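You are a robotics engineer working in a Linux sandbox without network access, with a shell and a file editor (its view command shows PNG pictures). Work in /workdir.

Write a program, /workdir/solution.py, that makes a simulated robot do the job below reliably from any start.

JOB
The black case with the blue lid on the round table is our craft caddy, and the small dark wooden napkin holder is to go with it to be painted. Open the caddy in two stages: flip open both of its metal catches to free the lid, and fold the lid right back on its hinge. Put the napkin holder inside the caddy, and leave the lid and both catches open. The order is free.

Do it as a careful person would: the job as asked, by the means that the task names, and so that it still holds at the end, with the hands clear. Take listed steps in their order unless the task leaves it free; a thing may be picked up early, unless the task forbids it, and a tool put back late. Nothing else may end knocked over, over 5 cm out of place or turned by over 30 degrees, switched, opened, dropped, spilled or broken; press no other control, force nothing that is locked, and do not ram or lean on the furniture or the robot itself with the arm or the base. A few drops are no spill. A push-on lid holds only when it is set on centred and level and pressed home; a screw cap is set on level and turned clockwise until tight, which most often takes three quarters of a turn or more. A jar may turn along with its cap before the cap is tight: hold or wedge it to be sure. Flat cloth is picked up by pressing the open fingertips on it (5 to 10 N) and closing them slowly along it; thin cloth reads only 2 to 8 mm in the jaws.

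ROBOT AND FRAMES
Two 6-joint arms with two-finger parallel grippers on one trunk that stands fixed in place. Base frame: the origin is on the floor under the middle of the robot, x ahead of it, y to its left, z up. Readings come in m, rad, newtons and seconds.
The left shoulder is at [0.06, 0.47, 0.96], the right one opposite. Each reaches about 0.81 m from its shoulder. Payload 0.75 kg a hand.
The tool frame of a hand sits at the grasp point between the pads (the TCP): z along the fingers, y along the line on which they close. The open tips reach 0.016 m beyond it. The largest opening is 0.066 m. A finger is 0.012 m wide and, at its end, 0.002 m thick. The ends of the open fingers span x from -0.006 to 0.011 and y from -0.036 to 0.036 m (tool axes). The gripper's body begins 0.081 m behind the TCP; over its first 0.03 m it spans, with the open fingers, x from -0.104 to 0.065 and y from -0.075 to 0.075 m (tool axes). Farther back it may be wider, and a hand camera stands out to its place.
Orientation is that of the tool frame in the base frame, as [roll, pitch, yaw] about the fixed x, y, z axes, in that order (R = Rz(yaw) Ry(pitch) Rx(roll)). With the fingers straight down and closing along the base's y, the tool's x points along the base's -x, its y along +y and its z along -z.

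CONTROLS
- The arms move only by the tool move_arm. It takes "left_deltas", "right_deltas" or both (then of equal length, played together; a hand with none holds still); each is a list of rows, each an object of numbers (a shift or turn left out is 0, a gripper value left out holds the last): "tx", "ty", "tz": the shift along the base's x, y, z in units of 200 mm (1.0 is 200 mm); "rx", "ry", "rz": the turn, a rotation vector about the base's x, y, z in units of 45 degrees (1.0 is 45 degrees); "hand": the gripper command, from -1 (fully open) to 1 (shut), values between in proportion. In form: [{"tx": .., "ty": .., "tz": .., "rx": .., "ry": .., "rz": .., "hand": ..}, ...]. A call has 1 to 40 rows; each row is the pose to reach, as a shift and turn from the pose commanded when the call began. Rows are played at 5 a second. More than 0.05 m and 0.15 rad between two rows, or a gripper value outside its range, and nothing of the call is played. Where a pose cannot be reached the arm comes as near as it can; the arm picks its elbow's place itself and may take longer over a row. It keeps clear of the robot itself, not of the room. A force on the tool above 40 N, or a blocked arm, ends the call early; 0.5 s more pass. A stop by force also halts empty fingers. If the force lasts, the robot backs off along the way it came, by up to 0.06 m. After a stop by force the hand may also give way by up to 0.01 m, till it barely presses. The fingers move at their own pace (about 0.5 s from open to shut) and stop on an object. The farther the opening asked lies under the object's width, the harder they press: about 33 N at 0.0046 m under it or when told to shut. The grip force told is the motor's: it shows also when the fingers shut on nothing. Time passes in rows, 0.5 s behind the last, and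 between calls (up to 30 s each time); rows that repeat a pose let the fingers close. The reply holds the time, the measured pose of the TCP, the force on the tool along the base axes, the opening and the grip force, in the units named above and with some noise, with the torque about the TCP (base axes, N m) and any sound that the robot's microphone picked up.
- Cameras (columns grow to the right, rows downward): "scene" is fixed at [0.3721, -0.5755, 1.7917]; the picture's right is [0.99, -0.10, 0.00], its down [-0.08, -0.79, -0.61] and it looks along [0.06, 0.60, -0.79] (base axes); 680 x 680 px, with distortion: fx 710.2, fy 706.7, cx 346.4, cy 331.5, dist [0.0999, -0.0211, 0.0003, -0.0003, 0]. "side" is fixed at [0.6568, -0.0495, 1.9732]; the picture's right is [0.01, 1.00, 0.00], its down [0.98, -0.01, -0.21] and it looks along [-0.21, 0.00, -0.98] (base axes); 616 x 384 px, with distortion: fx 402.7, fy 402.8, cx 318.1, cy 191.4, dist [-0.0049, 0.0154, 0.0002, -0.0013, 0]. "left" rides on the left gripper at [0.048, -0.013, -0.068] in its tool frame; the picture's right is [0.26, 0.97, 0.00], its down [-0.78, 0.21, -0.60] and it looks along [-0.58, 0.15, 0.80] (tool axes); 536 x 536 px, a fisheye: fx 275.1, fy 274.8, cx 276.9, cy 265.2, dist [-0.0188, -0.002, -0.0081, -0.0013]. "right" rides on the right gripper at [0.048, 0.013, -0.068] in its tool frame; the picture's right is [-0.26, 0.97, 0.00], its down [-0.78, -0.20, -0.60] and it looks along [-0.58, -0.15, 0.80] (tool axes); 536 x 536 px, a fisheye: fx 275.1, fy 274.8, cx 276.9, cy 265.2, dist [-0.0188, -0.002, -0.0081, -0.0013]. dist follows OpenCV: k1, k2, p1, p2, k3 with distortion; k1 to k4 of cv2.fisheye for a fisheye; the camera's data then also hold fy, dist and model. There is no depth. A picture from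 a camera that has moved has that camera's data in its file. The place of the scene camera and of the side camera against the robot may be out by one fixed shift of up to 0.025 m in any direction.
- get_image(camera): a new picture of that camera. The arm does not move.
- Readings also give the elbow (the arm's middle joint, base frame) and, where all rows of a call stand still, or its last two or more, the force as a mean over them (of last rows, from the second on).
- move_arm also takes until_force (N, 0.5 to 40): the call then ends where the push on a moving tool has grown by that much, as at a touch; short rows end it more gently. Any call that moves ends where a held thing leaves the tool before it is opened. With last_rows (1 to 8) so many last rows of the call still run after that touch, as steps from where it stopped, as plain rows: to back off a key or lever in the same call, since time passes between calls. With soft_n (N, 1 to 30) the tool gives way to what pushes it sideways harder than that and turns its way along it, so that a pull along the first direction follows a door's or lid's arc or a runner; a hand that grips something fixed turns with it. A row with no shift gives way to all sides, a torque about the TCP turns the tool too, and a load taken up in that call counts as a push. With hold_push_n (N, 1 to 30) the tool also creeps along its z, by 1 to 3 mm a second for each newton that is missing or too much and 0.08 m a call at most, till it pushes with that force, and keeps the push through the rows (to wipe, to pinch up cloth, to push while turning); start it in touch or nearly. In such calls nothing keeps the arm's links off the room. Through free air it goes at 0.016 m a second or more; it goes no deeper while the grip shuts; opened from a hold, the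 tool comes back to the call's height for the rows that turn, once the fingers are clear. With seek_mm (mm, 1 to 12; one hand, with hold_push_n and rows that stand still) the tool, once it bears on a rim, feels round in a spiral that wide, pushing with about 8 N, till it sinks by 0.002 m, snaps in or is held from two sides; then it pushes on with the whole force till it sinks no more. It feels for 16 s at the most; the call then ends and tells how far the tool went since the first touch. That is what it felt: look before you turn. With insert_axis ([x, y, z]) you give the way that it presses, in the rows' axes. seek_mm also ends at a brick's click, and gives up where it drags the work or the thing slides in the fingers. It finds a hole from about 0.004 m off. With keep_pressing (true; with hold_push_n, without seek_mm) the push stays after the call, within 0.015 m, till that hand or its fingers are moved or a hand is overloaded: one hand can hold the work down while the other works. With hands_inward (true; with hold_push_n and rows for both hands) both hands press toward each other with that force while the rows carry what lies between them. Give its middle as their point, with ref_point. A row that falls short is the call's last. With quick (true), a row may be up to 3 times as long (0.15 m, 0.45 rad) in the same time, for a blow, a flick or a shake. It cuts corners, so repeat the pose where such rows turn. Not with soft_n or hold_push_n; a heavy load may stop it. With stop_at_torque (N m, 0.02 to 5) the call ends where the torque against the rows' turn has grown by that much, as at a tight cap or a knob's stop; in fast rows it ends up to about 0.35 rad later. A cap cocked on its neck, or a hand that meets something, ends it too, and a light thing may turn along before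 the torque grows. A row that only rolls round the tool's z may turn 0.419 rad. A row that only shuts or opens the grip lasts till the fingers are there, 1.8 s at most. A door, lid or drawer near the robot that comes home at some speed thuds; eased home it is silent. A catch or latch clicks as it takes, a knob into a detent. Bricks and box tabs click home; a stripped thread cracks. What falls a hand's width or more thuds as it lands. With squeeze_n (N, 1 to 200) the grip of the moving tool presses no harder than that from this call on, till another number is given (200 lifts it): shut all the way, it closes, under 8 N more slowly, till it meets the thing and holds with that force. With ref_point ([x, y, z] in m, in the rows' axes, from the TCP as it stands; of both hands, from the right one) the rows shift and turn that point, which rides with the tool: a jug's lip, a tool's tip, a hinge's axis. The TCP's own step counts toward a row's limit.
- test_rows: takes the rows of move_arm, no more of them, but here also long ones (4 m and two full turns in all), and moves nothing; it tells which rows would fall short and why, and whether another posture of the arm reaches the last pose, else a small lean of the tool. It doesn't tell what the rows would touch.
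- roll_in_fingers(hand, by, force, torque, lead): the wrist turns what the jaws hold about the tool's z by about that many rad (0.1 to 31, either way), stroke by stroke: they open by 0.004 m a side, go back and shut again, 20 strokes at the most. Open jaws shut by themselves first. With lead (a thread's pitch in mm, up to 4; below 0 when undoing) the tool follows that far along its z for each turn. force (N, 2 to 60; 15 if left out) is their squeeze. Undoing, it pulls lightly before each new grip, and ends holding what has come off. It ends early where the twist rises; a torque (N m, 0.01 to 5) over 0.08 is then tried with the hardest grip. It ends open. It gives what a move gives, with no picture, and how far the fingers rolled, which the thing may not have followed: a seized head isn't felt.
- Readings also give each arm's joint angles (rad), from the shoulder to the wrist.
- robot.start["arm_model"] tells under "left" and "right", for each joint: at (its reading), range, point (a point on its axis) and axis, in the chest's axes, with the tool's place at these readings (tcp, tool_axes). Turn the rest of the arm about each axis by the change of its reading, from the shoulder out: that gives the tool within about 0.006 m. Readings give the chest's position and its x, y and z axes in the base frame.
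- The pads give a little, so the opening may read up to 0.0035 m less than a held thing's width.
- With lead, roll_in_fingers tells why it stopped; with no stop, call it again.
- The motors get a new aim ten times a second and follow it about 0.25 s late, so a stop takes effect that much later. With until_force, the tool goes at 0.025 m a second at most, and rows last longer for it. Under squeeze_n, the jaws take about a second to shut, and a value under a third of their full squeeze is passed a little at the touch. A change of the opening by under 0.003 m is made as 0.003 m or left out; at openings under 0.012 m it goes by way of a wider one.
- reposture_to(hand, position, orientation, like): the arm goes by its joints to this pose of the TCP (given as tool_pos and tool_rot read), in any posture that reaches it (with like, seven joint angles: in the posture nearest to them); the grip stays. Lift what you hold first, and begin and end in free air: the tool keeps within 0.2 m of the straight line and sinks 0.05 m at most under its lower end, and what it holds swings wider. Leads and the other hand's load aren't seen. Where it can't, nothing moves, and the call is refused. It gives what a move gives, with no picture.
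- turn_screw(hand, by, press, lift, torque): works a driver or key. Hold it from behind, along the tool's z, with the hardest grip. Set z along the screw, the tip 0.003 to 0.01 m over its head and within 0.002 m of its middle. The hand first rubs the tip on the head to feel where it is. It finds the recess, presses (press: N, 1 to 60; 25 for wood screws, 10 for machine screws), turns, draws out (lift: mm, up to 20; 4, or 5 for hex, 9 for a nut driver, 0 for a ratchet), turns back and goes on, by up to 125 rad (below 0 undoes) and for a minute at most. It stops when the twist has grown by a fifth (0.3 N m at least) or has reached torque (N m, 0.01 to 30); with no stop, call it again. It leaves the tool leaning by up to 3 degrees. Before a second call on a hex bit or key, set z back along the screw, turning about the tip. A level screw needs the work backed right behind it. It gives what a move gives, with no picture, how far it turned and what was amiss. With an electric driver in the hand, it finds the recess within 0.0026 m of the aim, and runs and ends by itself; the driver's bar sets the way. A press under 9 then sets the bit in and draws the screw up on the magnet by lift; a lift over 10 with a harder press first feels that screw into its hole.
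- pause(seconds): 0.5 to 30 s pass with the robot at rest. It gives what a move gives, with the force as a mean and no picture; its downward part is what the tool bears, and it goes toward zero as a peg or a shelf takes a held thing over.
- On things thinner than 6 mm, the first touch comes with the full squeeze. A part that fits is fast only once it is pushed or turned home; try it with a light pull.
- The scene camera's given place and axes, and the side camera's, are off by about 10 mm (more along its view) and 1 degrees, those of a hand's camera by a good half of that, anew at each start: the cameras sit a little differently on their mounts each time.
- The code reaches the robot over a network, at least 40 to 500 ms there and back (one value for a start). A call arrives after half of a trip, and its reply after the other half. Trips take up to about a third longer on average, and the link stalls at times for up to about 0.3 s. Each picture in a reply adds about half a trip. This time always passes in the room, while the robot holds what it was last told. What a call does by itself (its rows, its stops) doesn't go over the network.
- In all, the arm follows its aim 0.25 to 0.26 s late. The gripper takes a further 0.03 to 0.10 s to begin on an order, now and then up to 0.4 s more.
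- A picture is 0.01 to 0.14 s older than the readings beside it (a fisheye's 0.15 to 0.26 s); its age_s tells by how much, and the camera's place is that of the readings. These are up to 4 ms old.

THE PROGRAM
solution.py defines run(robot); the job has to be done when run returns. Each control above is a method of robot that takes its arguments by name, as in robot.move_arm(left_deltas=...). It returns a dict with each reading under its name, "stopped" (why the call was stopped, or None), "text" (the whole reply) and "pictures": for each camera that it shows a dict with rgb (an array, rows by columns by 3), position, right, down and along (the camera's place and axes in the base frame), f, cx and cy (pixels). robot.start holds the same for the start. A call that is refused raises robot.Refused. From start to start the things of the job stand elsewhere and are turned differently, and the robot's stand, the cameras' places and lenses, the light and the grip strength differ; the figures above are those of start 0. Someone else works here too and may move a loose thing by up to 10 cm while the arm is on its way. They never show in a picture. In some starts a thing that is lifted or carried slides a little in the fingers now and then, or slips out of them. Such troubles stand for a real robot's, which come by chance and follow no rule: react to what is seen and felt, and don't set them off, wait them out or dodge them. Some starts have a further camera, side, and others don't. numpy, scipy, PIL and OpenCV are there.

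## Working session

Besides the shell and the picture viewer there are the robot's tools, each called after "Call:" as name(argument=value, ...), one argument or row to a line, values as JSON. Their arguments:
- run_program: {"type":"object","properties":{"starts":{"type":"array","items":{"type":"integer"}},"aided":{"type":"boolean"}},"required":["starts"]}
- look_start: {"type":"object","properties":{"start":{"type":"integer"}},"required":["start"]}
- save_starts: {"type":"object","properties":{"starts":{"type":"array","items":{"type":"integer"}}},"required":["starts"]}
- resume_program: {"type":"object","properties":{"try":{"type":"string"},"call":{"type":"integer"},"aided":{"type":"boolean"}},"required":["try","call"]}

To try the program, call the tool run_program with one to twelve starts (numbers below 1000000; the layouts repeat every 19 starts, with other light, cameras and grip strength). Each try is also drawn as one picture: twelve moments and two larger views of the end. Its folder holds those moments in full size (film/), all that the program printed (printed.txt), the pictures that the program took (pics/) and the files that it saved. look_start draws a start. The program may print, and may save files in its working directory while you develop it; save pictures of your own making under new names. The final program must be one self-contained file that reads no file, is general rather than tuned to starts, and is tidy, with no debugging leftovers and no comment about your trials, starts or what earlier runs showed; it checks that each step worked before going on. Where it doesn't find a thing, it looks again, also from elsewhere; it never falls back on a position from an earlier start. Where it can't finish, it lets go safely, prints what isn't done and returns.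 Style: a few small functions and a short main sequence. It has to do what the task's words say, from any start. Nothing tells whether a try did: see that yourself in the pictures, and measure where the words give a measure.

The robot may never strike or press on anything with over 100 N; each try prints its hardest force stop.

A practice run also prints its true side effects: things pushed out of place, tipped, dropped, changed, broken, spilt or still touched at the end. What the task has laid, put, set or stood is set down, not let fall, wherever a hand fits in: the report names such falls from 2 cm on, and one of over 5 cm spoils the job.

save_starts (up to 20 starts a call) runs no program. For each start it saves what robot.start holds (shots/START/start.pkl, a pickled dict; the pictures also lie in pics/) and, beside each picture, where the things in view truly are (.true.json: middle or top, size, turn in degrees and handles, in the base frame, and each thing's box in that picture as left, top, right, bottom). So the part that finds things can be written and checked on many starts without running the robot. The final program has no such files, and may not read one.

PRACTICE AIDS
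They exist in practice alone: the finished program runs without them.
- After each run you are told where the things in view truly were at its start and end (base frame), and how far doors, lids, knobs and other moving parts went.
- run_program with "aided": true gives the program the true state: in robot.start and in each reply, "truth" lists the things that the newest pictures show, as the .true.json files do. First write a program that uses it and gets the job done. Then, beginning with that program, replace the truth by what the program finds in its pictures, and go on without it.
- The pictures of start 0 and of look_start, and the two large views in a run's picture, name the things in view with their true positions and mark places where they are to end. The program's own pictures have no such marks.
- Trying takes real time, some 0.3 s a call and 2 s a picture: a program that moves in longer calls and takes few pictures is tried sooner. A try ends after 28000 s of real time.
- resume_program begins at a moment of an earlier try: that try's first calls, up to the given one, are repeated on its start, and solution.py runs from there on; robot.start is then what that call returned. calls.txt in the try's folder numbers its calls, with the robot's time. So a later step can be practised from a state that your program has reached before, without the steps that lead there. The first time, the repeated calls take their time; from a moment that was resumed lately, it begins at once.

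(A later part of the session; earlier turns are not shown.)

```bash
cd /workdir; cat src/1_geometry.py src/2_models.py
```

```text
"""Open the craft caddy (both catches, then the lid) and stand the napkin holder in it.

Poses are 4x4 matrices, lengths metres, angles degrees. The caddy's frame has its origin on the
table under its middle, u along its length, v from the catches to the hinge and z up.
"""
import copy
from collections import Counter, namedtuple
from contextlib import suppress
from functools import partial
from itertools import chain, islice, product

import cv2
import numpy as np
from numpy.lib.stride_tricks import sliding_window_view
from numpy.linalg import inv, norm
from scipy.ndimage import gaussian_filter, label, map_coordinates
from scipy.sparse.csgraph import dijkstra
from scipy.spatial import ConvexHull
from scipy.spatial.distance import cdist
from scipy.spatial.transform import Rotation

U, V, UP = np.eye(3)
TABLE, TABLE_MIDDLE, TABLE_RADIUS = 0.83, (0.95, -0.05), 0.68


class Setback(Exception):
    """A step did not go as it should."""


# ---------------------------------------------------------------- geometry

def shift(p):
    """Translation(s) by p."""
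    p = np.asarray(p, float)
    T = np.tile(np.eye(4), p.shape[:-1] + (1, 1))
    T[..., :3, 3] = p
    return T


def spin(axis, degrees, point=(0, 0, 0)):
    """Rotation(s) about the unit axis through point."""
    a = np.radians(degrees)[..., None, None]
    K = np.zeros((4, 4))
    K[:3, :3] = np.cross(np.eye(3), axis)
    return shift(point) @ (np.eye(4) + np.sin(a) * K + (1 - np.cos(a)) * K @ K) @ shift(-np.asarray(point))


def pose(p, rotation):
    T = shift(p)
    T[..., :3, :3] = rotation.as_matrix()
    return T


def apply(T, points):
    origin = T[:3, 3] if T.ndim == 2 else T[..., None, :3, 3]
    return np.asarray(points) @ np.swapaxes(T[..., :3, :3], -1, -2) + origin


def rotvec(T):
    return Rotation.from_matrix(T[:3, :3]).as_rotvec()


def spread(*deviations):
    """The covariance of independent errors."""
    return np.diag(np.square(deviations))


def apart(A, B):
    """Distance and angle between two poses."""
    return np.array([norm((A - B)[:3, 3]), np.degrees(norm(rotvec(A @ inv(B))))])


def heading(A, B):
    """The direction in which B lies from A, in A's frame."""
    way = apply(inv(A), B[:3, 3]) + 1e-9
    return way / norm(way)


def grid(*axes):
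    return np.array(list(product(*axes)), float)


def level(T):
    """The upright pose on the table that is nearest to T."""
    return shift([T[0, 3], T[1, 3], TABLE]) @ spin(UP, np.degrees(np.arctan2(T[1, 0], T[0, 0])))


def blend(A, B, shares):
    """The poses at those shares of the straight way from A to B."""
    turns = Rotation.from_rotvec(np.outer(shares, rotvec(B @ inv(A))))
    return pose(A[:3, 3] + np.outer(shares, (B - A)[:3, 3]), turns * Rotation.from_matrix(A[:3, :3]))


def between(A, B, step, turn):
    """Poses after A up to B, at most step and turn (rad) apart."""
    n = int(np.ceil(max(1, *apart(A, B) / (step, np.degrees(turn)))))
    return list(blend(A, B, np.arange(1, n + 1) / n))


# ---------------------------------------------------------------- shapes

BACKGROUND, DARK, METAL, BLUE, IGNORED = range(5)


class Solid:
    """A convex body of one kind of surface. It is looked at from the origin."""

    def __init__(self, points, kind):
        hull = ConvexHull(points)
        self.points, self.kind, self.faces = points, kind, hull.equations
        self.planes = np.unique(hull.equations.round(7), axis=0)
        self.edges = np.array([(i, j, *np.delete(hull.simplices[i], k)) for i, row in enumerate(hull.neighbors)
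                               for k, j in enumerate(row) if i < j and norm(self.faces[i] - self.faces[j]) > 1e-6])

    def outline(self, gap, creases):
        """Points gap (rad) apart on the silhouette, and on the creases if wanted; and their outward normals."""
        one, other = (self.faces[self.edges[:, :2], 3] > 0).T
        edges = self.edges[one | other if creases else one ^ other]
        a, b = self.points[edges[:, 2]], self.points[edges[:, 3]]
        normals = np.cross(a, b)
        size = norm(normals, axis=1)
        normals *= (np.sign(-normals @ self.points.mean(0)) / size)[:, None]
        count = np.maximum(1, np.round(size / norm(a, axis=1) / norm(b, axis=1) / gap)).astype(int)
        i = np.repeat(np.arange(len(count)), count)
        t = (np.arange(len(i)) - (np.cumsum(count) - count)[i] + 0.5) / count[i]
        return a[i] + t[:, None] * (b - a)[i], normals[i]

    def depth(self, rays):
        slope = rays @ self.planes[:, :3].T + 1e-13
        t = -self.planes[:, 3] / slope
        near, far = np.where(slope < 0, t, 0).max(1), np.where(slope >= 0, t, np.inf).min(1)
        return np.where(near < far, near, np.inf)


def placed(T, solids, kind=None):
    """Copies of the solids moved by T, and of another kind if one is given."""
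    moved = [copy.copy(s) for s in solids]
    for s in moved:
        s.points, s.faces, s.planes = apply(T, s.points), s.faces @ inv(T), s.planes @ inv(T)
        s.kind = s.kind if kind is None else kind
    return moved


def rounded(a, b, z, r=0.0135):
    """The corners of a rounded oblong with half sides a and b, at height z."""
    return np.array([(i * (a - r + r * np.cos(t)), j * (b - r + r * np.sin(t)), z)
                     for i, j, t in grid((-1, 1), (-1, 1), np.linspace(0, np.pi / 2, 4))])


HINGE, PIVOT = np.array([0, 0.106, 0.124]), np.array([0, -0.112, 0.104])
FREE, FREED = 10.0, 22.0
FLOOR, RIM, LID_TOP, HOOK_EDGE = 0.004, 0.123, 0.179, -0.0846
CATCHES, CATCH_OPEN, LID_OPEN = (-0.112, 0.112), 95.0, 105.0

BODY = [Solid(np.vstack([rounded(0.1933, 0.0971, 0), rounded(0.1995, 0.1037, RIM)]), DARK)] + [
    Solid(grid((u - 0.024, u + 0.024), (-0.111, -0.1), (0.092, 0.138)), IGNORED) for u in CATCHES]
LID = [Solid(np.vstack([rounded(0.2, 0.104, 0.124)] + [
           rounded(0.1836 + 0.0146 * np.cos(t), 0.0875 + 0.0146 * np.cos(t), 0.1645 + 0.0146 * np.sin(t))
           for t in np.linspace(0.1, np.pi / 2, 4)]), BLUE),
       Solid(grid((-0.034, 0.034), (-0.1102, -0.1), (0.127, 0.133)), BLUE),
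       Solid(grid((-0.068, 0.068), (-0.0103, 0.0103), (0.188, 0.1946)), METAL)] + [
    Solid(np.vstack([grid([s * 0.068], (-0.0103, 0.0103), (0.188, 0.1946)),
                     grid((s * 0.076, s * 0.084), (-0.0103, 0.0103), [LID_TOP])]), METAL) for s in (-1, 1)]
CATCH = [Solid(grid((-0.0163, 0.0163), (-0.116, -0.112), (0.102, 0.1844)), METAL),
         Solid(grid((-0.0163, 0.0163), (-0.116, HOOK_EDGE), (0.1814, 0.1844)), METAL),
         Solid(grid((-0.0103, 0.0103), (-0.131, -0.116), (0.17, 0.176)), METAL)]
HOLDER = [Solid(grid((-0.05, 0.05), (s * 0.018, s * 0.025), (0.0002, 0.075)), DARK) for s in (-1, 1)] + [
    Solid(grid((-0.0498, 0.0498), (-0.0248, 0.0248), (0, 0.008)), DARK)]
HOLDER_BOUNDS = (-0.05, -0.025, 0), (0.05, 0.025, 0.075)
HOLDER_POINTS, HOLDER_MIDDLE = grid(*map(np.linspace, *HOLDER_BOUNDS, (5, 3, 4))), 0.0375 * UP
RESTS = [shift(height * UP) @ spin(axis, angle) @ shift(-HOLDER_MIDDLE)
         for axis, angle, height in ((V, 0, 0.0375), (V, 90, 0.05), (V, 180, 0.0375), (U, 90, 0.025))]
FINGER = [Solid(np.vstack([grid((-0.0006, 0.0093), (0, 0.002), [0.0153]),
                           grid((-0.0175, 0.02), (0.0044, 0.022), [-0.035])]), DARK),
          Solid(grid((-0.024, 0.03), (0.004, 0.04), (-0.085, -0.031)), IGNORED)]


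def lid_turn(angle):
    return spin(U, -np.asarray(angle, float), HINGE)


def catch_turn(u, angle):
    return shift(u * U) @ spin(U, float(angle), PIVOT)


def caddy_shape(catches, lid):
    return BODY + placed(lid_turn(lid), LID) + [s for u, a in catches.items() for s in placed(catch_turn(u, a), CATCH)]


def finger_shape(width):
    one = placed(shift(width / 2 * V), FINGER)
    return one + placed(np.diag([1.0, -1, 1, 1]), one)


# ---------------------------------------------------------------- vision

class Picture:
    """A camera picture, the camera's pose, and solids (in the camera's frame) that hide part of the view."""

    def __init__(self, data):
        self.lens, self.cover = data, []
        axes = np.column_stack([data["right"], data["down"], data["along"]])
        self.pose = pose(data["position"], Rotation.from_matrix(axes))
        rgb = np.asarray(data["rgb"], np.float32)
        self.channels = {"blue": rgb[..., 2] - rgb[..., 0], "dark": -60 * np.log(rgb.max(-1) + 12),
                         "tint": gaussian_filter(np.log(rgb + 12) @ [90, 0, 90j], 1)}

    def pixels(self, points):
        """Rows and columns of points given in the camera's frame."""
        lens, k = self.lens, self.lens["dist"]
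        x, y, z = np.moveaxis(points, -1, 0)
        if lens["model"] == "fisheye":
            r = np.hypot(x, y) + 1e-12
            t = np.arctan2(r, z)
            s = np.where(t < 1.07, t * np.polyval([*k[::-1], 1], t * t), 9) / r
            a, b = x * s, y * s
        else:
            x, y = x / z, y / z
            r = np.minimum(x * x + y * y, 1.5)
            s = 1 + r * (k[0] + r * (k[1] + r * k[4]))
            a, b = x * s + 2 * k[2] * x * y + k[3] * (r + 2 * x * x), y * s + k[2] * (r + 2 * y * y) + 2 * k[3] * x * y
        return [lens["fy"] * b + lens["cy"], lens["f"] * a + lens["cx"]]

    def sample(self, channel, points, blur=0):
        return map_coordinates(gaussian_filter(self.channels[channel], blur), self.pixels(points), order=1, cval=np.nan)

    def see(self, channel, points, blur=0):
        return self.sample(channel, apply(inv(self.pose), points), blur)

    def cast(self, solids, rays):
        """Which solid each ray meets first (-1: none), and its kind."""
        solids = solids + self.cover
        depths = np.array([s.depth(rays) for s in solids])
        first = np.where(np.isfinite(depths.min(0)), depths.argmin(0), -1)
        return first, np.array([s.kind for s in solids] + [BACKGROUND])[first]

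    def shows(self, points):
        """Which of the points are in the picture and not hidden."""
        return np.isfinite(self.see("blue", points)) & (self.cast([], apply(inv(self.pose), points))[0] < 0)

    def edges(self, channel, solids, gap):
        """Visible edge points, normals one pixel long, and a function that turns steps across them into contrast.

        For the tint, any step on any edge counts; else only steps of the right sign, on outlines."""
        f = self.lens["f"]
        lines = [s.outline(gap / f, channel == "tint") for s in solids]
        points, normals = (np.vstack(part) for part in zip(*lines))
        owner = np.repeat(np.arange(len(lines)), [len(line[0]) for line in lines])
        normals *= norm(points, axis=1)[:, None] / f
        first, kinds = self.cast(solids, np.vstack([points + k * normals for k in (-2.5, -0.3, 0.3, 3)]))
        deep, inner, outer, beyond = kinds.reshape(4, -1)
        keep = (first.reshape(4, -1)[1] == owner) & (deep == inner) & (outer == beyond)
        keep &= np.isfinite(self.sample("blue", points))
        if channel == "tint":
            keep &= np.maximum(inner, outer) < IGNORED
            return points[keep], normals[keep], np.abs
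        keep &= (inner != outer) & (np.maximum(inner, outer) == BLUE) | (inner == DARK) & (outer == BACKGROUND)
        return points[keep], normals[keep], partial(np.multiply, np.sign(inner - outer)[keep])

    def search(self, channel, shape, T, moves, width):
        """T after that one of the moves which lays the shape's edges on the most contrast."""
        to_camera = inv(self.pose)
        points, normals, contrast = self.edges(channel, placed(to_camera @ T, shape), 10)
        inner, outer = (self.sample(channel, apply(to_camera @ moves @ self.pose, points + k * normals), width / 2)
                        for k in (-width, width))
        return moves[np.nan_to_num(np.clip(contrast(inner - outer), -40, 40)).sum(1).argmax()] @ T

    def offsets(self, channel, solids, reach):
        """Edge points, their normals, how many pixels off the picture has each edge, and whether it has one."""
        points, normals, contrast = self.edges(channel, solids, 4)
        across = self.sample(channel, points + np.multiply.outer(np.arange(-reach - 3, reach + 4), normals))
        step = np.nan_to_num(contrast(sliding_window_view(across, 7, 0) @ [0.2, 0.4, 0.4, 0, -0.4, -0.4, -0.2])).T
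        peak = (np.minimum(step, 60 + 0.2 * step) * (1 - 0.5 * np.linspace(-1, 1, 2 * reach + 1)**2)).argmax(1)
        j = np.clip(peak, 1, 2 * reach - 1)
        a, b, c = (step[np.arange(len(j)), j + k] for k in (-1, 0, 1))
        fraction = np.clip((a - c) / (2 * np.minimum(a + c - 2 * b, -1e-6)), -1, 1)
        return points, normals, j - reach + fraction, (b > 14) & (peak == j)

    def fit(self, channel, shape, T, slack, centre=None, reaches=(20, 14, 9, 6, 4, 3), shifted=(0, 0, 0)):
        """Lay the shape's edges on the picture's. Returns the pose, and the share of its visible edges that were found.

        slack is the covariance of its turn and shift, in the frame centre; shifted is how much of that T has used."""
        centre = T if centre is None else centre
        frame, prior, total = inv(centre) @ self.pose, inv(slack), np.r_[np.zeros(3), shifted]
        for reach in reaches:
            points, normals, off, found = self.offsets(channel, placed(inv(self.pose) @ T, shape), reach)
            n = normals @ frame[:3, :3].T / (normals**2).sum(1)[:, None]
            J, off, x = np.hstack([np.cross(apply(frame, points), n), n])[found], off[found], np.zeros(6)
            for scale in np.maximum(0.7, 0.7 * reach * 0.6 ** np.arange(8)):
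                weight = 0.2 / scale**2 / (1 + ((off - J @ x) / scale)**2)**2
                x = np.linalg.solve(J.T @ (weight[:, None] * J) + prior, J.T @ (weight * off) - prior @ total)
            total += x
            T = centre @ pose(x[3:], Rotation.from_rotvec(x[:3])) @ inv(centre) @ T
        return T, (np.abs(off - J @ x) < 1.3).sum() / (len(points) + 12)

    def votes(self, T, shapes, points):
        """How well each of the shapes tells which of the points (in T's frame) look blue."""
        T = inv(self.pose) @ T
        rays = apply(T, points)
        blue = self.sample("blue", rays)
        blue /= max(np.percentile(np.nan_to_num(blue), 90), 50)
        kinds = np.array([self.cast(placed(T, shape), rays)[1] for shape in shapes])
        return (kinds == BLUE) @ np.nan_to_num(np.clip(blue - 0.45, -0.3, 0.3))


ON_TABLE = spread(1e-4, 1e-4, 0.2, 0.05, 0.05, 1e-4)
SEEN_FROM_HAND = spread(0.04, 0.04, 0.2, 0.03, 0.03, 0.01)


def slides(reach, step, turns=(0,), centre=(0, 0, 0)):
    """Moves over the table."""
    g = grid(*[np.arange(-reach, reach + 1e-6, step)] * 2, turns)
    return shift(g * [1, 1, 0]) @ spin(UP, g[:, 2], centre)


def find_caddy(picture):
    """Pose and match of the shut caddy, from the largest blue oblong at the height of its lid."""
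    cells = grid(np.arange(0.1, 1.1, 0.008), np.arange(-0.7, 0.7, 0.008), [TABLE + 0.17]).reshape(125, -1, 3)
    blue = np.nan_to_num(np.clip(picture.see("blue", cells) - 15, 0, 55)).astype(np.float32)
    around = grid(range(-32, 33), range(-32, 33), [0]) * 0.008
    guesses = []
    for yaw in range(0, 180, 5):
        inside = (np.abs(apply(spin(UP, -yaw), around)) < (0.2, 0.104, 1)).all(1)
        score = cv2.filter2D(blue, -1, (inside / inside.sum()).reshape(65, 65), borderType=cv2.BORDER_CONSTANT)
        guesses.append((score.max(), yaw, cells.reshape(-1, 3)[score.argmax()]))
    _, yaw, middle = max(guesses, key=lambda g: g[0])
    shape, fits = caddy_shape(dict.fromkeys(CATCHES, 0), 0), []
    for T in level(shift(middle)) @ spin(UP, [yaw, yaw + 180]):
        T = picture.search("blue", shape, T, slides(0.04, 0.008, (-8, -4, 0, 4, 8), middle), 6)
        fits.append(picture.fit("blue", shape, T, spread(0.02, 0.02, 0.1, 0.03, 0.03, 0.02)))
    return max(fits, key=lambda f: f[1])


def dark_shapes(picture, caddy):
    """Rough poses of dark shapes of the holder's size on the table, the likeliest first; and how dark each is."""
    spots = grid(np.arange(0.3, 0.9, 0.008), np.arange(-0.6, 0.62, 0.008), [TABLE])
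    spots = spots[(np.abs(apply(inv(caddy), spots)) > (0.21, 0.115, 1)).any(1)]
    table = np.nanpercentile(picture.see("dark", spots), 35)
    spots = spots[picture.see("dark", spots + 0.02 * UP, 1) > table + 30]
    poses = (shift(spots)[:, None] @ spin(UP, np.arange(0, 180, 15))).reshape(-1, 4, 4)
    inner = grid(np.linspace(-0.042, 0.042, 4), (-0.02, 0.02), (0.008, 0.038, 0.066))
    outer = np.vstack([grid(np.linspace(-0.05, 0.05, 4), (-0.036, 0.036), (0, 0.08)),
                       grid((-0.061, 0.061), (-0.02, 0.02), (0, 0.08))])
    inside, outside = (np.clip(np.nan_to_num(picture.see("dark", apply(poses, p), 1) - table, nan=30), 15, 55)
                       for p in (inner, outer))
    order = np.argsort(outside.mean(1) - 2 * inside.mean(1))
    while len(order):
        yield poses[order[0]], np.mean(inside[order[0]] > 30)
        order = order[norm((poses[order] - poses[order[0]])[:, :3, 3], axis=1) > 0.012]


def find_standing(picture, caddy, slack):
    """Pose and match of the likeliest napkin holder that stands on the table."""
    fits = [(None, 0)]
    for (guess, darkness), coarse in product(islice(dark_shapes(picture, caddy), 6), ((), (24, 16, 12))):
        T, match = picture.fit("dark", HOLDER, guess, slack, reaches=(*coarse, 8, 6, 4, 3))
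        fits.append((T, match * darkness))
    return max(fits, key=lambda f: f[1])


def best_fit(picture, shape, guesses, slack):
    """Pose and match of the holder's shape, from the best of the guesses and from slides of that along its plates."""
    def best_of(poses):
        return max((picture.fit("tint", shape, T, slack, reaches=(10, 7, 5, 3)) for T in poses), key=lambda f: f[1])

    steps = np.arange(-0.03, 0.031, 0.003)
    return best_of(best_of(guesses)[0] @ shift([*np.outer(steps, U), *np.outer(steps, UP)]))


def find_nearby(picture, shape, T, rise):
    """Pose and match of the holder's shape, expected near T and at most rise above or below it."""
    moves = shift(grid(*[np.arange(-r, r + 1e-6, 0.003) for r in (0.036, 0.036, rise)]))
    guesses = [picture.search("tint", shape, spin(UP, turn, T[:3, 3]) @ T, moves, 4) for turn in range(-8, 9, 4)]
    return best_fit(picture, shape, guesses, spread(*[0.04] * 3, *[0.01] * 3))


def find_lying(picture, point):
    """Pose and match of the holder, resting on any of its sides near that point of the ground."""
    guesses = []
    for moves, turns in (slides(0.08, 0.004), range(0, 360, 12)), (slides(0.024, 0.003), range(6, 360, 12)):
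        guesses += [picture.search("tint", HOLDER, shift(point) @ spin(UP, turn) @ rest, moves, 3)
                    for rest in RESTS for turn in turns]
        T, match = best_fit(picture, HOLDER, guesses, spread(0.03, 0.03, 0.15, 0.01, 0.01, 0.008))
        guesses, point = [T], [*apply(T, HOLDER_MIDDLE)[:2], point[2]]
    return T, match * min(1, 2 * picture.shows(apply(T, HOLDER_POINTS)).mean())


def find_in_hand(picture, tool, T):
    """Pose and match of the holder, thought to be at T. It may have slid and swung, or be held by its other plate."""
    steps = np.arange(-0.018, 0.019, 0.003)
    moves = tool @ shift(grid(steps, [0], steps)) @ inv(tool)
    loads = inv(tool) @ T @ shift(np.outer((0, 2), V * apply(inv(T) @ tool, TIP)))
    guesses = [picture.search("tint", HOLDER, tool @ spin(V, angle, TIP) @ shift(out * UP) @ load, moves, 5)
               for load, angle, out in product(loads, range(-56, 57, 8), (-0.01, 0.012))]
    return best_fit(picture, HOLDER, guesses, spread(0.01, 0.2, 0.01, 0.012, 0.001, 0.012))


def find_clutter(picture):
    """Middles of small deep blue things, such as reels, that stand free on the table."""
    cells = grid(np.linspace(0.36, 0.8, 111), np.arange(-0.66, 0.5, 0.004), [TABLE + 0.02]).reshape(111, -1, 3)
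    brightness = np.exp(-picture.see("dark", cells) / 60)
    labels, count = label(picture.see("blue", cells) > np.maximum(40, 0.32 * brightness))
    blobs = [cells[labels == k + 1] for k in range(count)]
    return [blob.mean(0) for blob in blobs if 8 < len(blob) < 200 and picture.shows(blob).all()]
```

```bash
cd /workdir; cat src/4_arm.py; cat dev/wrap.py; cat dev/lg.sh; cat dev/drop2.py
```

```text
# ---------------------------------------------------------------- an arm

EMPTY, PLATE = 0.0015, 0.012


def sag(side, q):
    """How far the soft joints come to rest from their aim: by weight, and by friction after turning forward."""
    heights = apply(links(side, q + np.eye(7, 6, -1))[1], [-0.09 * UP])[:, 0, 2]
    lever = np.degrees(heights[0] - heights[1:])
    return np.array([lever * [0, 2.7, 1.25, 3.8, 2.5, 0],
                     -np.abs(lever) * [0, 2.17, 1.04, 2.2, 0.54, 0] - [0.16, 0.06, 0.12, 0.08, 0.17, 0.2]])


def difference(A, B):
    """The turn, and the shift of the fingertips, that lead from tool pose B to A."""
    return np.r_[rotvec(A @ inv(B)), apply(A, TIP) - apply(B, TIP)]


def in_reach(side, T):
    """T, leaned about the fingertips toward the shoulder if the arm is too short for it."""
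    wrist = apply(T, -WRIST * UP) - SHOULDER[side]
    over = norm(wrist) - 0.598
    if over <= 0:
        return T
    axis = np.cross(T[:3, 2], wrist / norm(wrist))
    return spin(axis / norm(axis), min(12, np.degrees(over / WRIST / norm(axis))), apply(T, TIP)) @ T


class Arm:
    """Moves the true hand. That lies off the readings by the errors of the joints' zeros, and by a small offset."""

    def __init__(self, robot, side):
        self.robot, self.side, self.reply = robot, side, robot.start
        self.aim, self.aim_known = self.reading(), False
        self.opening, self.load = WIDE, None
        self.zeros, self.doubt, self.offset = np.zeros(6), spread(1, 1, 1, 2, 2, 2), np.zeros(3)
        self.way, self.extra_sag = np.zeros(6), np.zeros((2, 6))
        self.eye, self.eye_match = None, -1
        self.find_eye(Picture(robot.start["pictures"][side]))

    def reading(self):
        rotation = Rotation.from_euler("xyz", self.reply[self.side + "_tool_rot"])
        return pose(self.reply[self.side + "_tool_pos"], rotation)

    def angles(self):
        return joints(self.side, self.reading())[0] + self.zeros

    def tool(self):
        return shift(self.offset) @ links(self.side, self.angles())[1]

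    def width(self):
        return self.reply[self.side + "_width"]

    def above(self, T):
        return difference(self.tool(), T)[5]

    def find_eye(self, picture):
        """Find the tool's pose in the frame of its camera, from where that sees the open fingers."""
        fingers = finger_shape(self.width())
        errors = grid(*[np.arange(-0.012, 0.013, 0.0015)] * 2, np.arange(-0.024, 0.025, 0.002))
        tool = picture.search("dark", fingers, self.reading(), shift(errors @ picture.pose[:3, :3].T), 4)
        tool, match = picture.fit("dark", fingers, tool, spread(*[0.005] * 3, *[0.01] * 3), picture.pose, (8, 5, 3, 3))
        if match > self.eye_match:
            self.eye, self.eye_match = inv(picture.pose) @ tool, match

    def picture(self):
        reply = self.robot.get_image(camera=self.side)
        picture = Picture(reply["pictures"][self.side])
        if self.width() > 0.06 and self.eye_match < 0.8:
            self.find_eye(picture)
        picture.pose = self.tool() @ inv(self.eye)
        carried = [] if self.load is None else placed(self.load, HOLDER)
        picture.cover = placed(self.eye, finger_shape(self.width()) + carried, IGNORED)
        return picture

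    def look_at_load(self):
        """See how the holder lies in the fingers, and tell whether that is as it was thought."""
        picture, tool, thought = self.picture(), self.tool(), self.load
        picture.cover = picture.cover[:-len(HOLDER)]
        T, match = find_in_hand(picture, tool, tool @ self.load)
        if match > 0.57:
            self.load = inv(tool) @ T
        return (apart(thought, self.load) < (0.008, 6)).all()

    def check_load(self):
        if not self.look_at_load():
            raise Setback("the napkin holder has slid in the fingers")

    def leverage(self):
        """How the tool turns and shifts with a degree of each joint."""
        here, *turned = links(self.side, self.angles() + np.eye(7, 6, -1))[1]
        return np.column_stack([difference(T, here) for T in turned])

    def slack(self):
        """Covariance of the tool's pose."""
        return self.leverage() @ self.doubt @ self.leverage().T + spread(*[0.008] * 3, *[0.005] * 3)

    def correct(self, tool, slack):
        """Take note that the tool was seen at this pose: a step of a Kalman filter for the zeros."""
        J = self.leverage()
        gain = self.doubt @ J.T @ inv(slack)
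        self.zeros = self.zeros + gain @ difference(tool, shift(-self.offset) @ self.tool())
        self.doubt = self.doubt - gain @ J @ self.doubt
        self.offset = self.offset + difference(tool, self.tool())[3:]

    def play(self, aims, openings):
        """Send the aims as they are; tells whether the robot played them all."""
        for i in range(0, len(aims), 40):
            rows = [dict(zip(("tx", "ty", "tz", "rx", "ry", "rz", "hand"), map(float, [
                *(T - self.aim)[:3, 3] / 0.2, *rotvec(T @ inv(self.aim)) / (np.pi / 4), 1 - 2 * opening / WIDE])))
                for T, opening in zip(aims[i:i + 40], openings[i:i + 40])]
            self.reply = self.robot.move_arm(**{self.side + "_deltas": rows})
            self.aim, self.opening = aims[i + len(rows) - 1], openings[i + len(rows) - 1]
            slipped = self.load is not None and self.width() < EMPTY
            if slipped or self.reply["stopped"] or "out of reach" in self.reply["text"]:
                self.aim, self.aim_known = self.reading(), False
                if slipped:
                    self.load = None
                    raise Setback("the napkin holder slipped out of the fingers")
                return False
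        return True

    def angles_for(self, T):
        return joints(self.side, in_reach(self.side, shift(-self.offset) @ T))[0]

    def aims_for(self, goals):
        """Aims that bring the soft arm through the goals."""
        aims, before = [self.aim], self.angles()
        for q in map(self.angles_for, goals):
            self.way, before = np.clip(self.way + (q - before) / 0.1, -1, 1), q
            weight, friction = sag(self.side, q) + self.extra_sag
            aim = q - self.zeros - weight - self.way * friction
            aim[2] = max(aim[2], 9)
            aims += between(aims[-1], links(self.side, aim)[1], 0.048, 0.145)
        return aims[1:] + aims[-1:]

    def move(self, path, opening=None, step=0.03):
        """Follow the path. Joint friction can trip the force stop, so go on as long as there is progress."""
        goals = [T for A, B in zip([self.tool(), *path], path) for T in between(A, B, step, 0.12)]
        opening, left = self.opening if opening is None else opening, np.inf
        while not self.play(aims := self.aims_for(goals), [opening] * len(aims)):
            goals = goals[np.argmin([norm(difference(T, self.tool()) * np.repeat([0.15, 1], 3)) for T in goals]):]
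            if (apart(goals[-1], self.tool()) < (0.004, 6)).all():
                return
            if len(goals) >= left:
                raise Setback(f"the {self.side} arm is blocked")
            left = len(goals)

    def settle(self, path, opening=None, step=0.03, within=0.002):
        """Follow the path through free air, and learn how the joints sag till the hand rests on its end."""
        for _ in range(5):
            self.move(path, opening, step)
            if not self.aim_known or np.abs(self.angles() - self.angles_for(path[-1])).max() > 2.5:
                self.renew_aim(path[-1])
            error = np.clip(self.angles() - self.angles_for(path[-1]), -1.5, 1.5)
            self.extra_sag = np.clip(self.extra_sag + 0.4 * np.array([error, error * self.way]), -1.5, 1.5)
            if norm(difference(self.tool(), path[-1])[3:]) < within:
                return
            path = path[-1:]

    def travel(self, goal, blocks, opening=None):
        """Go to the goal by a way that is clear of the blocks."""
        way = route(self.side, self.tool(), goal, blocks, max(self.opening, opening or 0), self.load)
        if not self.aim_known or opening not in (None, self.opening):
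            self.settle(way[:4], step=0.042, within=0.02)
            way = way[4:]
        self.settle(way, opening, 0.042, 0.008)

    def renew_aim(self, goal):
        """Rows count from the robot's last aim, which isn't told at the start or after a stop: set it outright."""
        aim = self.aims_for([goal])[-1]
        self.reply = self.robot.reposture_to(hand=self.side, position=aim[:3, 3].tolist(),
                                             orientation=Rotation.from_matrix(aim[:3, :3]).as_euler("xyz").tolist(),
                                             like=list(self.reply[self.side + "_joint angles"]))
        self.aim, self.aim_known = aim, not self.reply["stopped"]

    def press(self, T, force):
        """Come down on T till the soft arm presses there with about that force."""
        depth = max(force * norm((T[:3, 3] - SHOULDER[self.side])[:2])**2 / 240, 0.005)
        for _ in range(4):
            goal = shift((min(self.above(T), 0.005) - depth) * UP) @ T
            self.move([goal], step=0.01)
            if self.above(goal) > 0.7 * depth:
                return

    def grip(self, *openings, sink=0.0):
        """Work the fingers through the openings while the arm holds still, or sinks so far in each row."""
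        openings += openings[-1:] * 2
        aims = shift(np.outer(np.arange(1, len(openings) + 1), -sink * UP)) @ self.aim
        if not self.play(aims, openings):
            self.play([self.aim] * 3, openings[-3:])

    def clasp(self, thinnest, thickest, way_back, what):
        """Shut the fingers on something of about that thickness; open them and draw back if they miss it."""
        opening = self.opening
        self.grip(0)
        if not thinnest < self.width() < thickest:
            self.grip(opening + 0.004)
            self.move(way_back)
            raise Setback(f"the fingers missed {what}")


# ======== DEV WRAPPER
import builtins, time, pickle, traceback, functools, inspect
np.set_printoptions(precision=1, suppress=True, linewidth=200)
_S = {'n': 0, 'truth': {}, 'table': None, 'calls': 0}
def log(*a):
    with open('log.txt', 'a') as f: builtins.print(*a, file=f)
def print(*a):
    builtins.print(*a); log('PRINT', *a)
def _note(r):
    _S['calls'] += 1
    for x in r.get('truth') or []: _S['truth'][x['name']] = x
def _state():
    T = _S['truth']
    if not T: return ''
    return 'TRUE ' + ' '.join(f"{T[k]['now']:.0f}" for k in sorted(T) if 'tool box' in k and 'now' in T[k]) + ''.join(
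        f" {k[:3]}{T[k].get('centre')}{T[k].get('yaw', T[k].get('turn', ''))}/{T[k].get('tilt')}" for k in ('tool box', 'napkin holder') if k in T)
def _p(T):
    return 'None' if T is None else f"({T[0,3]:.3f},{T[1,3]:.3f},{np.degrees(np.arctan2(T[1,0],T[0,0])):.0f})"
class _Robot:
    def __init__(s, r): s.r = r; s.start = r.start; s.Refused = r.Refused; _note(r.start)
    def __getattr__(s, k):
        def call(**kw):
            r = getattr(s.r, k)(**kw); _note(r)
            if k != 'get_image':
                for l in r['text'].split('\n'):
                    if 'out of reach' in l or not l.startswith(('time', 'left', 'right', 'chest', 'stops so', 'stopped in')): log('     >', l[:200])
            return r
        return call
def _wrap(owner, name, after):
    f = owner[name] if isinstance(owner, dict) else getattr(owner, name)
    @functools.wraps(f)
    def g(*a, **k):
        r = f(*a, **k); after(r, *a, **k); return r
    if isinstance(owner, dict): owner[name] = g
    else: setattr(owner, name, g)
def _before(name):
    f = globals()[name]
    @functools.wraps(f)
    def g(*a, **k):
        log(f"== {name} #{_S['calls']-1}", *[x for x in a if isinstance(x, (int, float))]); return f(*a, **k)
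    globals()[name] = g
def _tip(arm):
    t = _S['table']
    return '' if t is None or t.caddy is None else (1000 * apply(inv(t.caddy) @ arm.tool(), TIP)).round().astype(int)
def _played(r, arm, aims, op, **k):
    r = None if r else (arm.reply['stopped'] or 'short')
    log(f"  .{arm.side[0]} #{_S['calls']-1} n{len(aims)} tip{_tip(arm)} F{np.round(arm.reply[arm.side + '_ft_force']).astype(int)} w{1000*arm.width():.1f} d{joints(arm.side, arm.reading())[1]:.3f}", (r or '').replace('the force on the tool passed its limit', 'F')[:50])
_wrap(Arm, 'play', _played)
_wrap(Arm, 'move', lambda r, arm, path, *a, **k: log('    ~err', (1000 * difference(arm.tool(), path[-1])[3:]).round().astype(int), *arm.extra_sag))
_wrap(Arm, 'press', lambda r, arm, T, f: log(f"  pressed {f} above {1000*arm.above(T):.1f} tip{_tip(arm)} F{np.round(arm.reply[arm.side + '_ft_force']).astype(int)};"))
_wrap(Arm, 'renew_aim', lambda r, arm, g: log('    ~renew', (1000 * difference(arm.reading(), arm.aim)[3:]).round().astype(int)))
_wrap(Arm, 'find_eye', lambda r, arm, p: log('  eye', arm.side, 1000 * (arm.eye - inv(p.pose) @ arm.reading())[:3, 3], f"m{_S['fit'][3][1]:.2f}"))
def _fitted(r, pic, channel, shape, T, slack, *a, **k): _S['fit'] = (pic, channel, shape, r); _S['pose'] = pic.pose
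_wrap(Picture, 'fit', _fitted)
def _overlay(tag, pic, channel, shape, T):
    im = np.ascontiguousarray(np.asarray(pic.lens['rgb'])[..., ::-1])
    X, N, off, ok = pic.offsets(channel, placed(inv(pic.pose) @ T, shape), 3)
    for y, x, o, good in zip(*pic.pixels(X), off, ok):
        cv2.circle(im, (int(round(x)), int(round(y))), 1, (0, 255, 0) if good and abs(o) < 1.3 else (0, 255, 255) if good else (0, 0, 255), -1)
    cv2.imwrite(f"ov{_S['calls']-1:03d}_{tag}.jpg", im)
def _registered(pic, t, arm, *a, **k):
    log(f"  register {arm.side[0]} #{_S['calls']-1} m{_S['fit'][3][1]:.2f} new{_S['innov'][0]}{_S['innov'][1]} z{arm.zeros}")
    _overlay('reg', pic, 'blue', t.shape(), t.caddy)
_wrap(Table, 'register', _registered)
_wrap(Table, 'survey', lambda r, t: log('  survey', _p(t.caddy), list(t.cameras), [(1000 * p[:2]).round() for p in t.clutter], _state()))
_wrap(Table, 'track', lambda r, t: log(f"  track m{_S['fit'][3][1]:.2f}", _p(t.caddy), f'away {1000*norm((t.caddy-t.home)[:3,3]):.0f}', _state()))
_wrap(Table, 'read_catch', lambda r, t, *a: log('  catches', list(t.catches.values())))
_wrap(Table, 'read_lid', lambda r, t: log('  lid', t.lid, _state()))
def _spotted(r, pic, *a):
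    log(f"  holder m{r[1]:.2f}", _p(r[0]), '' if r[0] is None else f'z{r[0][2,3]:.3f}', _state())
    if r[0] is not None: _overlay('hold', pic, 'dark', HOLDER, r[0])
_wrap(globals(), 'find_standing', _spotted)
def _nearby(r, pic, shape, T, *a):
    log(f"  nearby #{_S['calls']-1} m{r[1]:.2f}", 1000 * (inv(T) @ r[0])[:3, 3], np.degrees(rotvec(inv(T) @ r[0])), _state())
    _overlay('near', pic, 'tint', shape, r[0])
    pickle.dump((pic.lens, pic.pose, [(s.points, s.kind) for s in pic.cover], [(s.points, s.kind) for s in shape], T, a, _S['truth'].get('napkin holder')), open(f"near{_S['calls']-1:03d}.pkl", 'wb'))
_wrap(globals(), 'find_nearby', _nearby)
_wrap(Table, '__init__', lambda r, t, *a: _S.update(table=t))
_approach = Table.approach
def _approach2(t, plan, what):
    log(f'  plan {what} {plan.side} cost {plan.cost:.1f} z', np.array2string((inv(t.caddy) @ plan.path[2])[:3, 2], precision=2), f'd{joints(plan.side, plan.path)[1].max():.3f}')
    return _approach(t, plan, what)
Table.approach = _approach2
_wrap(globals(), 'plan_pick', lambda r, *a: log('  pick', f'{r[0]:.1f}', r[1], None if r[2] is None else round(np.degrees(np.arctan2(r[2][0,2], -r[2][2,2])))))
for _n in 'slide_caddy release_catch fold_catch open_lid swing_by_fingertips swing_by_handle pick_holder hand_over set_down'.split(): _before(_n)
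def _routed(way, side, start, goal, blocks, opening, load):
    hand = hand_points(opening, 0) if load is None else np.vstack([hand_points(opening, 0), apply(load, HOLDER_POINTS)])
    g = np.minimum(distance(apply(way, hand), blocks).min(-1), arm_gap(side, way, blocks))
    log(f'    ~route {side[0]} legs {len(way)//12} gap min {1000*g.min():.0f} ends {1000*g[0]:.0f} {1000*g[-1]:.0f}')
_wrap(globals(), 'route', _routed)
_SAG = []
def _sagged(r, arm, path, *a, **k):
    _SAG.append((arm.side, inspect.stack()[2].function, joints(arm.side, arm.aim)[0], joints(arm.side, arm.reading())[0], arm.angles_for(path[-1]) - arm.zeros, arm.way.copy(), arm.aim_known, arm.load is not None))
    pickle.dump(_SAG, open('sag.pkl', 'wb'))
_wrap(Arm, 'move', _sagged)
_correct = Arm.correct
def _correct2(arm, tool, slack):
    d = difference(tool, arm.tool()); _S['innov'] = (1000 * d[3:]).round().astype(int), np.degrees(d[:3]); _correct(arm, tool, slack)
Arm.correct = _correct2
def _held(r, pic, tool, T):
    log(f"  held #{_S['calls']-1} m{r[1]:.2f} tilt {np.degrees(np.arccos(min(1, r[0][2,2]))):.0f} tip", (1000*apply(inv(r[0])@tool,TIP)).round().astype(int), 'was', (1000*apply(inv(T)@tool,TIP)).round().astype(int), f'turn {apart(T, r[0])[1]:.0f}', (1000 * apply(r[0], 0.0375 * UP)).round().astype(int), _state().split('nap')[-1])
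    _overlay('held', pic, 'tint', HOLDER, r[0])
    pickle.dump((pic.lens, pic.pose, [(s.points, s.kind) for s in pic.cover], tool, T, _S['truth'].get('napkin holder')), open(f"held{_S['calls']-1:03d}.pkl", 'wb'))
_wrap(globals(), 'find_in_hand', _held)
def _fallen(r, pic, point):
    log(f"  fallen #{_S['calls']-1} m{r[1]:.2f} at", (1000*point).round().astype(int), (1000 * apply(r[0], 0.0375 * UP)).round().astype(int), r[0][2, :3], _state().split('nap')[-1])
    _overlay('fall', pic, 'tint', HOLDER, r[0])
    pickle.dump((pic.lens, pic.pose, [(s.points, s.kind) for s in pic.cover], point, _S['truth'].get('napkin holder')), open(f"fall{_S['calls']-1:03d}.pkl", 'wb'))
_wrap(globals(), 'find_lying', _fallen)
_wrap(globals(), 'plan_lift', lambda r, sc, side, tool, load: log(f'  lift {r.cost:.1f}', (1000 * (r.path[-1] - tool)[:3, 3]).round()))
_run = run
def run(robot):
    t0 = time.process_time()
    try: _run(_Robot(robot))
    except Exception: log(traceback.format_exc()); raise
    finally: log('END', _state(), f'cpu {time.process_time()-t0:.0f}s')
def _dump():
    t = _S['table']
    arms = {s: {k: v for k, v in vars(a).items() if k not in ('robot', 'reply')} for s, a in t.arms.items()}
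    pickle.dump(({k: v for k, v in vars(t).items() if k not in ('robot', 'arms')}, arms), open(f"state{_S['calls']-1:03d}.pkl", 'wb'))
def _dumping(name):
    f = globals()[name]
    @functools.wraps(f)
    def g(*a, **k):
        _dump(); return f(*a, **k)
    globals()[name] = g
for _n in 'open_catch release_catch fold_catch open_lid swing_by_fingertips swing_by_handle stow_holder deliver check_catches'.split(): _dumping(_n)
def _restore(robot, blob):
    t = Table.__new__(Table); d, arms = pickle.loads(blob); vars(t).update(d); t.robot, t.arms = robot, {}
    for s, v in arms.items():
        a = Arm.__new__(Arm); vars(a).update(v); a.robot, a.reply = robot, robot.start; t.arms[s] = a
    _S['table'] = t
    return t
#!/bin/bash
# lg.sh folder [mid|all]
if [ "$2" = all ]; then cat $1/log.txt; elif [ "$2" = mid ]; then grep -v "    ~" $1/log.txt; else grep -vE "^ +(~|\.[lr] .*[0-9] ?$|eye)" $1/log.txt; fi | sed -E 's/ +/ /g' | cut -c1-170


# ======== DEV: end a carrying call early with the holder let go, as a real slip does
import random
_D = {'done': False}
_getattr = _Robot.__getattr__
def _getattr2(s, k):
    call = _getattr(s, k)
    if k != 'move_arm': return call
    def cut(**kw):
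        (key, rows), = kw.items(); t = _S['table']; arm = t.arms[key[:-7]]
        if arm.load is not None and not _D['done'] and len(rows) > 12:
            _D['done'] = True; n = random.randint(2, 6); log('  DROP row', n)
            rows = rows[:n] + [dict(rows[n - 1], hand=h) for h in (0.5, 0.5, 0.5, 0.5)] + [dict(rows[n - 1], tz=rows[n - 1]['tz'] + 0.15, hand=h) for h in (0.5, 0.5, 0.5, 1, 1, 1)]
        return call(**{key: rows})
    return cut
_Robot.__getattr__ = _getattr2
```

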